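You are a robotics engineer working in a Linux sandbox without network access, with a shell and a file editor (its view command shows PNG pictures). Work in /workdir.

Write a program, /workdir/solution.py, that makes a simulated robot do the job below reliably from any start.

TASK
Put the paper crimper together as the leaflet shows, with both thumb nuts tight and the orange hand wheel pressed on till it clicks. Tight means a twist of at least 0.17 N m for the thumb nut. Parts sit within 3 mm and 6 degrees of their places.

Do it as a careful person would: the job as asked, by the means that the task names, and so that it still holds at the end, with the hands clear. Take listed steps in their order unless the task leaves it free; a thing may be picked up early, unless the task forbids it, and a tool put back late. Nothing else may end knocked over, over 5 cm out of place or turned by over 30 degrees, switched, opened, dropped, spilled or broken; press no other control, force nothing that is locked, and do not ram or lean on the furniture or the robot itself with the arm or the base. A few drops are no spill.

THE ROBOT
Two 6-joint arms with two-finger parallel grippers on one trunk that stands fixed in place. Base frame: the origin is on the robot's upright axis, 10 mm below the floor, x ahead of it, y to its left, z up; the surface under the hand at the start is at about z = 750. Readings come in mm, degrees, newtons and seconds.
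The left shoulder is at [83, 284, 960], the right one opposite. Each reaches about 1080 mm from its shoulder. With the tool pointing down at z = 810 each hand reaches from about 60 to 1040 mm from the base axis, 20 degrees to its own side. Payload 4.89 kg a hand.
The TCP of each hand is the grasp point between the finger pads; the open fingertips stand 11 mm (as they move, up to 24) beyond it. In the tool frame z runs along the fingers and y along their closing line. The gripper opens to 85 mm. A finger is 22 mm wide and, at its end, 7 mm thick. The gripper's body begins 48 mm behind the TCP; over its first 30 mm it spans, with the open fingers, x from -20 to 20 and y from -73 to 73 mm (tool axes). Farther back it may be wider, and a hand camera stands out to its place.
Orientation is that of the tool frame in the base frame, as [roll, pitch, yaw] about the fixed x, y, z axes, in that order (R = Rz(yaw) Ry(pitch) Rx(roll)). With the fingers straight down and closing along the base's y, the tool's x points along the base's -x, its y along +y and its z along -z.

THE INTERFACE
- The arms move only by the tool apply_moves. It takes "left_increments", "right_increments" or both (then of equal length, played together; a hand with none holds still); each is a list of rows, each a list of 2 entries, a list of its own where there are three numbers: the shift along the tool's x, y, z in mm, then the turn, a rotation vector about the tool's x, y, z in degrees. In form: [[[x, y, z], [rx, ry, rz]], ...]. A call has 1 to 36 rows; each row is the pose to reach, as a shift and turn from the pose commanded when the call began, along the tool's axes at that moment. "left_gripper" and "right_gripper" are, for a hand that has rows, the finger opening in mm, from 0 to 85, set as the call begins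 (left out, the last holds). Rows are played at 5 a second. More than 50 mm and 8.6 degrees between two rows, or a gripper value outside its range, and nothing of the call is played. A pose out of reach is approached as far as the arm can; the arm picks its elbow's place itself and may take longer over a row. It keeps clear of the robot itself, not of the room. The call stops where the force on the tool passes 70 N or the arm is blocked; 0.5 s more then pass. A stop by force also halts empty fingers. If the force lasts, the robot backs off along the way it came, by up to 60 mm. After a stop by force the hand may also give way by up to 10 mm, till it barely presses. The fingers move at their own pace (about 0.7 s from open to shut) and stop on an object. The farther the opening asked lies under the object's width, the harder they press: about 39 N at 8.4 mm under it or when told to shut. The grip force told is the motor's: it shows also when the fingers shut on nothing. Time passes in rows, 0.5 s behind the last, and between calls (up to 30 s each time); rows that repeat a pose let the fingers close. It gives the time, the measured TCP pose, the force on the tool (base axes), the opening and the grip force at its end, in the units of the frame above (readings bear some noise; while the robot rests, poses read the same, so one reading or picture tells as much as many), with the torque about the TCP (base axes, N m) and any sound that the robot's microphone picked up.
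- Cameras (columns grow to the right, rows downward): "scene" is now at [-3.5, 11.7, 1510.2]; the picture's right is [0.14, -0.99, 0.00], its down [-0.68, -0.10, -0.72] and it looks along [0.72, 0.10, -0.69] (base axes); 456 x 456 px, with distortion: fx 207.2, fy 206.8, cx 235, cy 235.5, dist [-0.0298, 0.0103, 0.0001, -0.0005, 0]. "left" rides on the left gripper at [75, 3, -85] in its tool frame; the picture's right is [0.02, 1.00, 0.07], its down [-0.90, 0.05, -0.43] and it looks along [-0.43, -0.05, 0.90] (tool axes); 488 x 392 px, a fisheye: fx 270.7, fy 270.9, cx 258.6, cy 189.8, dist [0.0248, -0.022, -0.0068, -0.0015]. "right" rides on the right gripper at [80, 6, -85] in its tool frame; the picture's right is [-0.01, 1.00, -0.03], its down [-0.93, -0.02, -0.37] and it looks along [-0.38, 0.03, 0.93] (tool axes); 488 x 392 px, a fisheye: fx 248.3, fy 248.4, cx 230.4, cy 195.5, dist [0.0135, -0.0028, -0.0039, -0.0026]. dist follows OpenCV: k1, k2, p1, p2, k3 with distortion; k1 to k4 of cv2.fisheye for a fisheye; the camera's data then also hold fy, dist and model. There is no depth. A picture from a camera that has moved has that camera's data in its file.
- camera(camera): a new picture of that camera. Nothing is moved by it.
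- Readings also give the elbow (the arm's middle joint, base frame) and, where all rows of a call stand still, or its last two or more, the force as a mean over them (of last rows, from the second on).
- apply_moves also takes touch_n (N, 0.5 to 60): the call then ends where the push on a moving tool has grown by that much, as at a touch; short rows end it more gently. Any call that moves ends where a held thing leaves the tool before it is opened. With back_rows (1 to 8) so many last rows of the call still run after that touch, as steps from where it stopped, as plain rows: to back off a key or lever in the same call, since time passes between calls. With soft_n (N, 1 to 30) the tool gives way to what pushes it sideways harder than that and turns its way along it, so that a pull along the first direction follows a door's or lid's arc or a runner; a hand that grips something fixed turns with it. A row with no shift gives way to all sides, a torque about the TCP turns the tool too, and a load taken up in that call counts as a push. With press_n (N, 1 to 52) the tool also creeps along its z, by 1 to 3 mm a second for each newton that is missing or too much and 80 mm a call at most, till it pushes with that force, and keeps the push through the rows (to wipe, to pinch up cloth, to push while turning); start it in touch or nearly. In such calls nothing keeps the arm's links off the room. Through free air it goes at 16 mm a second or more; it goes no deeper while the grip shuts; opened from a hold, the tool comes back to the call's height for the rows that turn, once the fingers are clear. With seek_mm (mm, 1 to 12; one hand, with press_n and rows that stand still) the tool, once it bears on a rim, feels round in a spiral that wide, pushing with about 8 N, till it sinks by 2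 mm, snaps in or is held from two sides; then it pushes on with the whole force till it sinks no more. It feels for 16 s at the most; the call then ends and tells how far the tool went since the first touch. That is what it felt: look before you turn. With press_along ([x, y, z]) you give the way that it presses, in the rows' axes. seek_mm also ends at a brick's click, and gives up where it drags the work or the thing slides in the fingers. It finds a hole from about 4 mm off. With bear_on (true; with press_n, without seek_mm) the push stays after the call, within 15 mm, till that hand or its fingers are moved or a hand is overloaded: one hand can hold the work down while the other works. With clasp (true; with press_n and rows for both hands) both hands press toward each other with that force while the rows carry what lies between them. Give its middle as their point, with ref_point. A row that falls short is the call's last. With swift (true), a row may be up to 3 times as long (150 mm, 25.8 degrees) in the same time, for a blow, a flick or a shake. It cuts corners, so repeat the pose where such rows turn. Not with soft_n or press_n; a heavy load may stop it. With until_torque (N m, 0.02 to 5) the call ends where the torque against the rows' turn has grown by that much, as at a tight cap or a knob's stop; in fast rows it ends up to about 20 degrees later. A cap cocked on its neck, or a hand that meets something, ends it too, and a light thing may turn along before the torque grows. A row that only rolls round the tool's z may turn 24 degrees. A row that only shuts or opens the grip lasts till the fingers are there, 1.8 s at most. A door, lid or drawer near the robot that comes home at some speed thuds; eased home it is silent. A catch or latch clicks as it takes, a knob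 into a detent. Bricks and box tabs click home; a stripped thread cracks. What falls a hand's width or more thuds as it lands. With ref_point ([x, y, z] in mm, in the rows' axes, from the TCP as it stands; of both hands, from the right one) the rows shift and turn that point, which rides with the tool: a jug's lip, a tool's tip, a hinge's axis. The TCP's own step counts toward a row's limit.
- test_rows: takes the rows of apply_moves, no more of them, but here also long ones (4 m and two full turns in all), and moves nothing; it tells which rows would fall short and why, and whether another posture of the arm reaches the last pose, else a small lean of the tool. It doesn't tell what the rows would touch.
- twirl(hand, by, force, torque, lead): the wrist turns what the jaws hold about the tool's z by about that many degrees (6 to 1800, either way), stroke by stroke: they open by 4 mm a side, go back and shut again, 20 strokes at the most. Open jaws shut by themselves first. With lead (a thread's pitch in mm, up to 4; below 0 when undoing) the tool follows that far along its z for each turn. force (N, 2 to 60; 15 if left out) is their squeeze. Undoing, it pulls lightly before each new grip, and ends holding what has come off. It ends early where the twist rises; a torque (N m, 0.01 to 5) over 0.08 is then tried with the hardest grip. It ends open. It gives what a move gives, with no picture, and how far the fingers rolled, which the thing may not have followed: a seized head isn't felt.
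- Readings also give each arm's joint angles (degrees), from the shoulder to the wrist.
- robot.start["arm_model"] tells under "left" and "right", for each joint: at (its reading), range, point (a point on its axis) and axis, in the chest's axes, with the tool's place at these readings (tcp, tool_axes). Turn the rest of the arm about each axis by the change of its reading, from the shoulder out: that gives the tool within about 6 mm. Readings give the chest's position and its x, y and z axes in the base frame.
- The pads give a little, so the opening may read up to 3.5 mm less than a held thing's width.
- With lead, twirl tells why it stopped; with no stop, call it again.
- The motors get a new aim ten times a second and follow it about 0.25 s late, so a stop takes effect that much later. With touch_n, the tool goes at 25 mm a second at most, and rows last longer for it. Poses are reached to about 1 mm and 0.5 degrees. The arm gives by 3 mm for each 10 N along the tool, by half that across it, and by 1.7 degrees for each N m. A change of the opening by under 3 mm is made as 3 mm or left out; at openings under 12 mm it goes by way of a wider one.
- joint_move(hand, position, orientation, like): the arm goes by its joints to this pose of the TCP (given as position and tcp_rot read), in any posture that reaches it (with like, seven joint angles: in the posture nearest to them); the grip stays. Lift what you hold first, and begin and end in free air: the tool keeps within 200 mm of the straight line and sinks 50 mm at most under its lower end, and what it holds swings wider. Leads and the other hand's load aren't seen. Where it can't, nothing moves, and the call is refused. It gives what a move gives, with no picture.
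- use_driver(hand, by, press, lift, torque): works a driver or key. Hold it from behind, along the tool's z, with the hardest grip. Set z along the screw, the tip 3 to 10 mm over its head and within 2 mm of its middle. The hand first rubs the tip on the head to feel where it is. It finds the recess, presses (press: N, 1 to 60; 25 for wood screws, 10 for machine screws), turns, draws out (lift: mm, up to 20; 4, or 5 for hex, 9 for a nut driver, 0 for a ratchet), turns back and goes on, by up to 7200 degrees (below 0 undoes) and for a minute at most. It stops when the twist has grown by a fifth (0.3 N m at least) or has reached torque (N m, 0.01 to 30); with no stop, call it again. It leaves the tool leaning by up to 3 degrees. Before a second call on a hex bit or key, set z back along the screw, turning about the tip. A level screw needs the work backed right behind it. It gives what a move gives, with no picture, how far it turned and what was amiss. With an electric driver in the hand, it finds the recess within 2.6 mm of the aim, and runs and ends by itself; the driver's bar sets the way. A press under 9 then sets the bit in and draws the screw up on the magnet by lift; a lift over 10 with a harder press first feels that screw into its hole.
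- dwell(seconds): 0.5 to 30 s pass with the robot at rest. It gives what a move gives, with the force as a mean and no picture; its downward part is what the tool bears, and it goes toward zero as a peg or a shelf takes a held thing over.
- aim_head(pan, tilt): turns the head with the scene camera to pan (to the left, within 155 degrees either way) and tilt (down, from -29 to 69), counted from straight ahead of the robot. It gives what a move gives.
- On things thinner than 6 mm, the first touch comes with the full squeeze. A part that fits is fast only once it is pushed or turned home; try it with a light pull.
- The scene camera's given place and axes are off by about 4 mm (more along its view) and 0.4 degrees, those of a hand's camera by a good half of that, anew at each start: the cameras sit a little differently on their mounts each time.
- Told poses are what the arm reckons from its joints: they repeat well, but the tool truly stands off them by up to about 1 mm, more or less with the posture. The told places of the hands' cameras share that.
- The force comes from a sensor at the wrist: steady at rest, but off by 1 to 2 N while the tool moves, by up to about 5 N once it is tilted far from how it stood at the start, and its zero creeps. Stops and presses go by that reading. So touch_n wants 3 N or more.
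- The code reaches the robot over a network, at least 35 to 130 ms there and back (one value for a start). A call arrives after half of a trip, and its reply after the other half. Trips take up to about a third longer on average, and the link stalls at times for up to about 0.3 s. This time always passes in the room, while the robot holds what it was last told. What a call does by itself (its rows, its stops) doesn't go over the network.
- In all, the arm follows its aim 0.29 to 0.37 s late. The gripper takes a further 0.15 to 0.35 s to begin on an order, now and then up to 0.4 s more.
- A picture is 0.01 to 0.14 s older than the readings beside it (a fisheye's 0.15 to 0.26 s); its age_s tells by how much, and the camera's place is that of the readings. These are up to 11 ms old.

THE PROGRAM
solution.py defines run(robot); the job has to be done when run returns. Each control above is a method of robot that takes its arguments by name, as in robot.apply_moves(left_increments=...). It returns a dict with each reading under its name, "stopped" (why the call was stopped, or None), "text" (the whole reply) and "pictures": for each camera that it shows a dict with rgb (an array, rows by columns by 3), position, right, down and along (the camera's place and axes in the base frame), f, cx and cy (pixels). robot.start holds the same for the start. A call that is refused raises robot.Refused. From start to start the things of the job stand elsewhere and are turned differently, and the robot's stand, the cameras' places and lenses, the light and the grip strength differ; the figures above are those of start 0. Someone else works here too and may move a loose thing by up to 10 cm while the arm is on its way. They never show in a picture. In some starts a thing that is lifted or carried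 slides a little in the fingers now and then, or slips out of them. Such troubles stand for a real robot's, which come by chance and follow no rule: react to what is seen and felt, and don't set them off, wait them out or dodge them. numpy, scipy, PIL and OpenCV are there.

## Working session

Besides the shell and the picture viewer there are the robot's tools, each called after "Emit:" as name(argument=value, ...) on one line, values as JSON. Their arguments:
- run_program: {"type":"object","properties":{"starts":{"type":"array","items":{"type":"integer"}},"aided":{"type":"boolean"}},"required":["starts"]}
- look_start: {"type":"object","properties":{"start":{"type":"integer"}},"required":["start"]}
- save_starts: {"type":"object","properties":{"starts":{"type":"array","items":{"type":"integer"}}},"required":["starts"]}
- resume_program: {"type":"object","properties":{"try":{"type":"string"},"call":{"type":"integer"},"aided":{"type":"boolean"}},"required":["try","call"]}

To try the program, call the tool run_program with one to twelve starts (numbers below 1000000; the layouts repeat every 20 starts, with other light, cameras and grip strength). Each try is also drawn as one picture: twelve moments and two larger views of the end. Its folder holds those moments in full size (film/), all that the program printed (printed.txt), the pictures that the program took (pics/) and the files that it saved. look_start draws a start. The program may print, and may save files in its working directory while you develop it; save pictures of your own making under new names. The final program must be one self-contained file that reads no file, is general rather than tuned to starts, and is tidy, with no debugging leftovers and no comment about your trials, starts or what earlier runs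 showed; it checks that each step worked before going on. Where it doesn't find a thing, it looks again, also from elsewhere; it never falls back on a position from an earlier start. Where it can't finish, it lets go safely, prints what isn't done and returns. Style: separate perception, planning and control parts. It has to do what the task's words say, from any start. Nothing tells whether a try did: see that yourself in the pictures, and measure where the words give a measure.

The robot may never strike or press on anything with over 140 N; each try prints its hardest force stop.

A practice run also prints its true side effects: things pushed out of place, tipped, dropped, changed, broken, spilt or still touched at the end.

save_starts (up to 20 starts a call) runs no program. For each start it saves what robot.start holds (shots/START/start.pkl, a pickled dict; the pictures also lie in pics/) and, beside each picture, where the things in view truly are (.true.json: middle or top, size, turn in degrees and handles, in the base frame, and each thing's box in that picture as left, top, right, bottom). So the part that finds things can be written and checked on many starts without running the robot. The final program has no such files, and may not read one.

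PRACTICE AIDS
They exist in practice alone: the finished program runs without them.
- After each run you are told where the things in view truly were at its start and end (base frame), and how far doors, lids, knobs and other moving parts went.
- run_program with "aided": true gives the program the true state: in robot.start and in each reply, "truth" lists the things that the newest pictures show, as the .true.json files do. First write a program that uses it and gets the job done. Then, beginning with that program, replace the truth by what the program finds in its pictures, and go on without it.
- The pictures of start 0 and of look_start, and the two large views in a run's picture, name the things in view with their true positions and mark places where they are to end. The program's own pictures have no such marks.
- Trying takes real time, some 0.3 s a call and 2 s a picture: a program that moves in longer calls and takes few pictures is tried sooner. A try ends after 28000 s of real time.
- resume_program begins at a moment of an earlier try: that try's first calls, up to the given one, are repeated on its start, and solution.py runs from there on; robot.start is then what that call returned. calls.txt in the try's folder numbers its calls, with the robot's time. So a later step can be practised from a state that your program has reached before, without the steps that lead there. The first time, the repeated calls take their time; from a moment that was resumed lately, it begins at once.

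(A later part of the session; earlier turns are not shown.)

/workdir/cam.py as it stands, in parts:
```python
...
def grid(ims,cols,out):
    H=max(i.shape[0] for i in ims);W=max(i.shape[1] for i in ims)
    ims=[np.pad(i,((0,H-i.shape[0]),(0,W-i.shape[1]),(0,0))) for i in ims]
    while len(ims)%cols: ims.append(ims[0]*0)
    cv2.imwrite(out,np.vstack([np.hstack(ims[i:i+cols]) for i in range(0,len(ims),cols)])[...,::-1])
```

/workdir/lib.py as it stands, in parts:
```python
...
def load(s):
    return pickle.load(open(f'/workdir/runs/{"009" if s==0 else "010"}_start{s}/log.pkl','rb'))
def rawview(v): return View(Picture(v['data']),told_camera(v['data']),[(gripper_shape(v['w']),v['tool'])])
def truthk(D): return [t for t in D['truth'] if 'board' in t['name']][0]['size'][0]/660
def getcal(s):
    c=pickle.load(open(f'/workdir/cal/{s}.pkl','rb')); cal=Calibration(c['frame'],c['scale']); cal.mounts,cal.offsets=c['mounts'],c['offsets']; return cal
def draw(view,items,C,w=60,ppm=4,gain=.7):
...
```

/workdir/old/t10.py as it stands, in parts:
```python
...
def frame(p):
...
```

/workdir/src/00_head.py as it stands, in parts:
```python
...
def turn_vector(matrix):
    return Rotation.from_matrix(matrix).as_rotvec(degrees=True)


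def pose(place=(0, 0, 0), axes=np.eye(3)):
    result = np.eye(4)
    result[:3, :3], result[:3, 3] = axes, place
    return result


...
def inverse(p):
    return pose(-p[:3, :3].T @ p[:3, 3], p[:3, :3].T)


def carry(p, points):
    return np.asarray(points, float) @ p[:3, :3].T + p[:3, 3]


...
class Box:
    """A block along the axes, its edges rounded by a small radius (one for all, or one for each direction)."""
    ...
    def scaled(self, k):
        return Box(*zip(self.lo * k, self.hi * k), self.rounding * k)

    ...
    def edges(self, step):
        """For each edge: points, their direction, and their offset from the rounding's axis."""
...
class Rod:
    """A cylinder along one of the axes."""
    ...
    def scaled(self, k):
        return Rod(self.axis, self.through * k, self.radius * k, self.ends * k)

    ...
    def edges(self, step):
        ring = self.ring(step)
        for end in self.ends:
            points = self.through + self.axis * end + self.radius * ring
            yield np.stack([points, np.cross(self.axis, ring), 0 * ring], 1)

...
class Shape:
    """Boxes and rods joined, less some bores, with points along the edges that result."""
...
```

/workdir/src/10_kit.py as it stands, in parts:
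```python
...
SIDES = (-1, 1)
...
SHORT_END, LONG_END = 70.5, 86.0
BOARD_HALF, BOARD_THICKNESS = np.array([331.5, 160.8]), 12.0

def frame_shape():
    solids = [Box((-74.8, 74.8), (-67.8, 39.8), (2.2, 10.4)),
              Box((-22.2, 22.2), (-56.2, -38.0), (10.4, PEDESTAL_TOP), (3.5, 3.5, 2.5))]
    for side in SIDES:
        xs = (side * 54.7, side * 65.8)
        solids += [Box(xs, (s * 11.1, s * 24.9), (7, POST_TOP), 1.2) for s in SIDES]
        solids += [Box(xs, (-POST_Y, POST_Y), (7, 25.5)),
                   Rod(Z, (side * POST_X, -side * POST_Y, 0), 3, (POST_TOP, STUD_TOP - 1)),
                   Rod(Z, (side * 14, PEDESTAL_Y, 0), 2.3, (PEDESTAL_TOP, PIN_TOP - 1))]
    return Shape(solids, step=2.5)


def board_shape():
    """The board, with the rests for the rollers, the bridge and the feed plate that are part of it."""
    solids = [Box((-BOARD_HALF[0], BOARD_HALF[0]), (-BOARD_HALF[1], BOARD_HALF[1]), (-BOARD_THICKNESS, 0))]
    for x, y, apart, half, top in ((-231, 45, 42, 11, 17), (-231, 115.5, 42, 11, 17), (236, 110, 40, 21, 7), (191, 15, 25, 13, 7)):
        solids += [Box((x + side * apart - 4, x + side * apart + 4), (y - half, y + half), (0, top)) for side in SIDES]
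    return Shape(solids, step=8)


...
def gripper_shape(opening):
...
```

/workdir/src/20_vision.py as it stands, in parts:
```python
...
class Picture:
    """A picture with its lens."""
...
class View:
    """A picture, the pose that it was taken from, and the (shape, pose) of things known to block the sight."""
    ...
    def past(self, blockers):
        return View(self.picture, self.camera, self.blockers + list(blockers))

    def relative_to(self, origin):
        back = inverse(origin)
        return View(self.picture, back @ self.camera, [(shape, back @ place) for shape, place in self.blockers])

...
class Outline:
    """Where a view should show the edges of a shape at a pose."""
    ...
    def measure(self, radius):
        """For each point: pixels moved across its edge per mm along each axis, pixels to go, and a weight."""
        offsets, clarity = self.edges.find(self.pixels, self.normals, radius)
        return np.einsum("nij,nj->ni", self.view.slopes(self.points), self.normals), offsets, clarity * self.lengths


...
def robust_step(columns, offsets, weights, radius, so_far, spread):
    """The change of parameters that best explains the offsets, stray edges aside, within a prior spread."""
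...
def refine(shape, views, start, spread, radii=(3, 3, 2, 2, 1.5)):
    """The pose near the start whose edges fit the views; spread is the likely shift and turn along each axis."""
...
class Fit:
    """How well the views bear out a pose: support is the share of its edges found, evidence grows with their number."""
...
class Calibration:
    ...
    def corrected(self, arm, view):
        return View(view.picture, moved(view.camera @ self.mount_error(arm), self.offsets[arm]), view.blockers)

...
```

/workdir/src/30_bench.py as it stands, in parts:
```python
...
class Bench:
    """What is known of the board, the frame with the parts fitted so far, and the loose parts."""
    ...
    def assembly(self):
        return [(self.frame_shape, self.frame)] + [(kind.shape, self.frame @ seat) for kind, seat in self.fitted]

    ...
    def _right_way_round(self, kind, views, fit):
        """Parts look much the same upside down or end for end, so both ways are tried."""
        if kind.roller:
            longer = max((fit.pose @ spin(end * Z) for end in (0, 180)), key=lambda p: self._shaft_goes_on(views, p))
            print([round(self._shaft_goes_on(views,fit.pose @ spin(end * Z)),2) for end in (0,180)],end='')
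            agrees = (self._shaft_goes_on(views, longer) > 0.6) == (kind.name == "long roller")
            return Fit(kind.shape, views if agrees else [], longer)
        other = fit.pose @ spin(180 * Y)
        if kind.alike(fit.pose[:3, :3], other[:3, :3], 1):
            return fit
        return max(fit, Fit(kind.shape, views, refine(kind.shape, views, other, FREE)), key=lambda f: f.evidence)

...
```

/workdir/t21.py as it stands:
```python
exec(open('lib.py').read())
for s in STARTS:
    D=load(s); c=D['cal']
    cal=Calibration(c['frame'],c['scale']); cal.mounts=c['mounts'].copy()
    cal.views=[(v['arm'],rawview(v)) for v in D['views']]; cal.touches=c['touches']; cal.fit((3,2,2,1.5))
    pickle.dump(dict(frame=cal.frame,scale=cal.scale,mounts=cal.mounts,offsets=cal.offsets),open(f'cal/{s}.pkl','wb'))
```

```bash
cd /workdir && sed -i 's/longer) > 0.6)/longer) > 0.68)/; /print(\[round(self._shaft/d' src/30_bench.py && cat > t32.py <<'E'
exec(open('lib.py').read())
from scipy.spatial import cKDTree
P=dict(bx=74.5,by0=-67.5,by1=39.6,bz0=2.2,bz1=10.3,px=22.1,py0=-56,py1=-37.8,pz=46,xi=54.45,xo=65.5,yi=11.05,yo=24.8,top=79.6,sill=25.4,sx=60,sy=18,sr=3,st=98,nx=14,ny=-47,nr=2.3,nt=50,ro=1.2,pr=3.5,prz=2.5,br=.01)
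def shape(p):
    solids=[Box((-p['bx'],p['bx']),(p['by0'],p['by1']),(p['bz0'],p['bz1']),p['br']),Box((-p['px'],p['px']),(p['py0'],p['py1']),(8,p['pz']),(p['pr'],p['pr'],p['prz']))]
    for side in SIDES:
        xs=(side*p['xi'],side*p['xo'])
        solids+=[Box(xs,(s*p['yi'],s*p['yo']),(7,p['top']),p['ro']) for s in SIDES]
        solids+=[Box(xs,(-18,18),(7,p['sill'])),Rod(Z,(side*p['sx'],-side*p['sy'],0),p['sr'],(78,p['st'])),Rod(Z,(side*p['nx'],p['ny'],0),p['nr'],(44,p['nt']))]
    return Shape(solids,step=2.5)
S=[]
for s in[1,2,5,6,8,9,16]:
    D=load(s); cal=getcal(s); S.append((truthk(D),cal.frame,[cal.corrected(v['arm'],rawview(v)) for v in D['views'] if v['tag']=='cal'],np.mean(list(D['cal']['touches'].values()))))
keys=list(P)
for it in range(3):
    A=[];bb=[];W=[]
    for k,F,views,touch in S:
        F=F.copy(); F[2,3]=touch-46*k
        sh=shape(P).scaled(k); shs=[shape({**P,q:P[q]+.002}).scaled(k) for q in keys]
        for v in views[it%2::2]:
            o=Outline(v,sh,F); sl,off,w=o.measure(2); eye=carry(inverse(F),v.eye); loc=carry(inverse(F),o.points); cols=[]
            for s2 in shs:
                q=s2.edges(eye)[0]; d,i=cKDTree(q).query(loc); cols.append((((q[i]-loc)@F[:3,:3].T)*sl).sum(1)/.002*(d<.01))
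            A.append(np.array(cols).T); bb.append(off); W.append(w)
    st=robust_step(np.vstack(A),np.concatenate(bb),np.concatenate(W),2,np.zeros(len(keys)),np.ones(len(keys))*.5)
    P={q:P[q]+d for q,d in zip(keys,st)}; print({q:round(float(v),2) for q,v in P.items()})
E
time python3 t32.py
```

```text
{'bx': 74.01, 'by0': -67.17, 'by1': 39.23, 'bz0': 2.37, 'bz1': 10.42, 'px': 22.5, 'py0': -56.04, 'py1': -38.06, 'pz': 45.94, 'xi': 54.34, 'xo': 65.61, 'yi': 11.24, 'yo': 24.76, 'top': 79.87, 'sill': 25.38, 'sx': 59.75, 'sy': 18.04, 'sr': 2.85, 'st': 98.25, 'nx': 14.03, 'ny': -47.02, 'nr': 1.58, 'nt': 50.74, 'ro': 1.33, 'pr': 3.63, 'prz': 2.75, 'br': -1.68}
{'bx': 74.16, 'by0': -66.87, 'by1': 39.37, 'bz0': 2.77, 'bz1': 10.13, 'px': 21.98, 'py0': -56.3, 'py1': -38.11, 'pz': 45.57, 'xi': 54.17, 'xo': 65.83, 'yi': 10.94, 'yo': 24.95, 'top': 80.12, 'sill': 25.5, 'sx': 59.8, 'sy': 17.88, 'sr': 2.99, 'st': 98.4, 'nx': 14.0, 'ny': -47.04, 'nr': 1.43, 'nt': 51.5, 'ro': 1.97, 'pr': 3.82, 'prz': 2.51, 'br': -2.03}
{'bx': 73.79, 'by0': -67.08, 'by1': 39.04, 'bz0': 2.6, 'bz1': 10.2, 'px': 22.48, 'py0': -56.09, 'py1': -38.14, 'pz': 45.91, 'xi': 54.3, 'xo': 65.66, 'yi': 11.22, 'yo': 24.79, 'top': 79.93, 'sill': 25.4, 'sx': 59.71, 'sy': 17.99, 'sr': 2.81, 'st': 98.35, 'nx': 14.02, 'ny': -47.06, 'nr': 1.39, 'nt': 51.39, 'ro': 1.48, 'pr': 3.66, 'prz': 2.72, 'br': -2.6}
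real	0m16.486s
user	0m16.858s
sys	0m0.172s
```

```bash
cd /workdir && sed -i "s/,p\['br'\])/)/; s/,br=.01//; s/views\[it%2::2\]/views/" t32.py && python3 t32.py | tail -1; cat > t33.py <<'E'
exec(open('lib.py').read())
log=sum([pickle.load(open(f'runs/{r}_start0/log.pkl','rb')) for r in('011','012','013','014')],[])
cal=getcal(0); k=truthk(load(0)); b=Bench(cal.frame@pose((0,-40*k,0)),cal.frame,k)
K=b.kinds; order=[('feed plate',0),('brass bearing',1),('brass bearing',0),('long roller',0),('white bearing',0),('white bearing',1),('short roller',0),('black bearing',0),('black bearing',1),('bridge',0),('thumb nut',1)]
def mk(l):
    p=Picture.__new__(Picture); p.__dict__={q:l['pic'][q] for q in('rgb','focal','centre','dist','fisheye')}; return View(p,l['camera'],[(gripper_shape(l['w']),l['tool'])])
ims=[]
for l,(n,i) in zip([l for l in log if 'H' in l],order):
    v=mk(l); sh=K[n].shape
    H=refine(sh,[v.relative_to(l['tool'])],l['H'],[1.5,.5,.3,.3,1,.5]); H3=refine(sh,[v.relative_to(l['tool'])],l['H'],[5,.5,5,.3,5,.5])
    vv=v.past([(sh,l['tool']@H)]+b.assembly()[1:])
    F=refine(b.frame_shape,[vv],cal.frame,LEVEL); F3=refine(b.frame_shape,[vv],cal.frame,[5,5,1,.01,.01,5])
    print(n.ljust(14),carry(inverse(cal.frame),F[:3,3])[:2],'%.2f'%turn_vector(F[:3,:3]@cal.frame[:3,:3].T)[2],carry(inverse(cal.frame),F3[:3,3]),'sup %.2f'%Fit(b.frame_shape,[vv],F).support,len(Outline(vv,b.frame_shape,F)),'held',H[:3,3]-l['H'][:3,3],H3[:3,3]-l['H'][:3,3],turn_vector(H3[:3,:3]@l['H'][:3,:3].T)[1].round(1))
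    ims.append(draw(v,[(b.frame_shape,F),(sh,l['tool']@H)],carry(F,(K[n].seats[i][0,3]*.5,0,50)),(200,170),2))
    b.fitted.append((K[n],K[n].seats[i]))
grid(ims,4,'v/a.png')
E
python3 - <<'E'
p='/workdir/src/10_kit.py'; s=open(p).read()
s=s.replace("Box((-74.8, 74.8), (-67.8, 39.8), (2.2, 10.4))","Box((-74.5, 74.5), (-67.5, 39.5), (2.2, 10.3))").replace("(-56.2, -38.0), (10.4,","(-56.1, -38.0), (10.3,").replace("(side * 54.7, side * 65.8)","(side * 54.3, side * 65.7)").replace("np.array([331.5, 160.8])","np.array([330.0, 160.0])").replace("((-231, 45, 42, 11, 17), (-231, 115.5, 42, 11, 17), (236, 110, 40, 21, 7), (191, 15, 25, 13, 7))","((-230, 45, 42, 11, 17), (-230, 115, 42, 11, 17), (235, 110, 40, 21, 7), (190, 15, 25, 13, 7))")
open(p,'w').write(s)
E
python3 t21.py; python3 t33.py
```

```text
{'bx': 74.45, 'by0': -67.29, 'by1': 39.64, 'bz0': 2.08, 'bz1': 10.75, 'px': 22.12, 'py0': -56.25, 'py1': -38.11, 'pz': 45.57, 'xi': 54.22, 'xo': 65.77, 'yi': 11.14, 'yo': 24.86, 'top': 80.02, 'sill': 25.43, 'sx': 59.84, 'sy': 17.95, 'sr': 2.95, 'st': 98.35, 'nx': 14.02, 'ny': -47.04, 'nr': 1.4, 'nt': 51.46, 'ro': 1.73, 'pr': 3.8, 'prz': 2.84}
feed plate     [0.41 1.12] 0.24 [0.42 1.1  0.03] sup 0.74 457 held [ 0.25  0.35 -0.04] [0.05 0.33 0.24] -1.1
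brass bearing  [-0.3  0.5] 0.30 [-0.24  0.38  0.43] sup 0.75 680 held [-0.21  0.16  0.03] [-1.18  0.09  1.14] -0.8
brass bearing  [0.14 0.64] -0.06 [0.11 0.61 0.1 ] sup 0.78 566 held [-1.16 -0.09  0.03] [-2.06 -0.13  1.14] -0.4
long roller    [0.32 0.84] 0.40 [0.24 0.82 1.26] sup 0.68 429 held [-0.14  0.01  0.  ] [-0.36  0.02  0.4 ] -0.7
white bearing  [-0.21  0.77] -0.34 [-0.29  0.7   0.25] sup 0.78 554 held [-0.52  0.02  0.12] [-1.15 -0.06  1.02] -0.3
white bearing  [-0.59  0.49] 0.53 [-0.31  0.26  0.44] sup 0.73 571 held [-0.76 -0.03  0.08] [-1.3  -0.05  0.71] -1.3
short roller   [-0.14  1.24] 0.66 [-0.11  1.22  0.2 ] sup 0.67 400 held [-0.01  0.51 -0.02] [ 0.53  0.53 -0.82] 0.9
black bearing  [-0.03  0.53] -0.18 [-0.01  0.54 -0.01] sup 0.76 468 held [-0.4   0.36  0.07] [-1.78  0.43  1.98] -1.1
black bearing  [-1.09  0.33] 0.24 [-0.19  0.14  0.83] sup 0.71 478 held [-0.63  0.24 -0.  ] [-0.23  0.22 -0.47] 1.1
bridge         [ 0.68 -0.06] 0.05 [ 0.69 -0.11 -0.2 ] sup 0.86 159 held [-0.07  0.36 -0.32] [ 0.02  0.38 -0.56] -0.7
thumb nut      [-0.56  0.94] 0.63 [-0.51  0.85  0.45] sup 0.74 354 held [-0.69  0.06  0.05] [-1.09  0.05  0.57] 0.3
```

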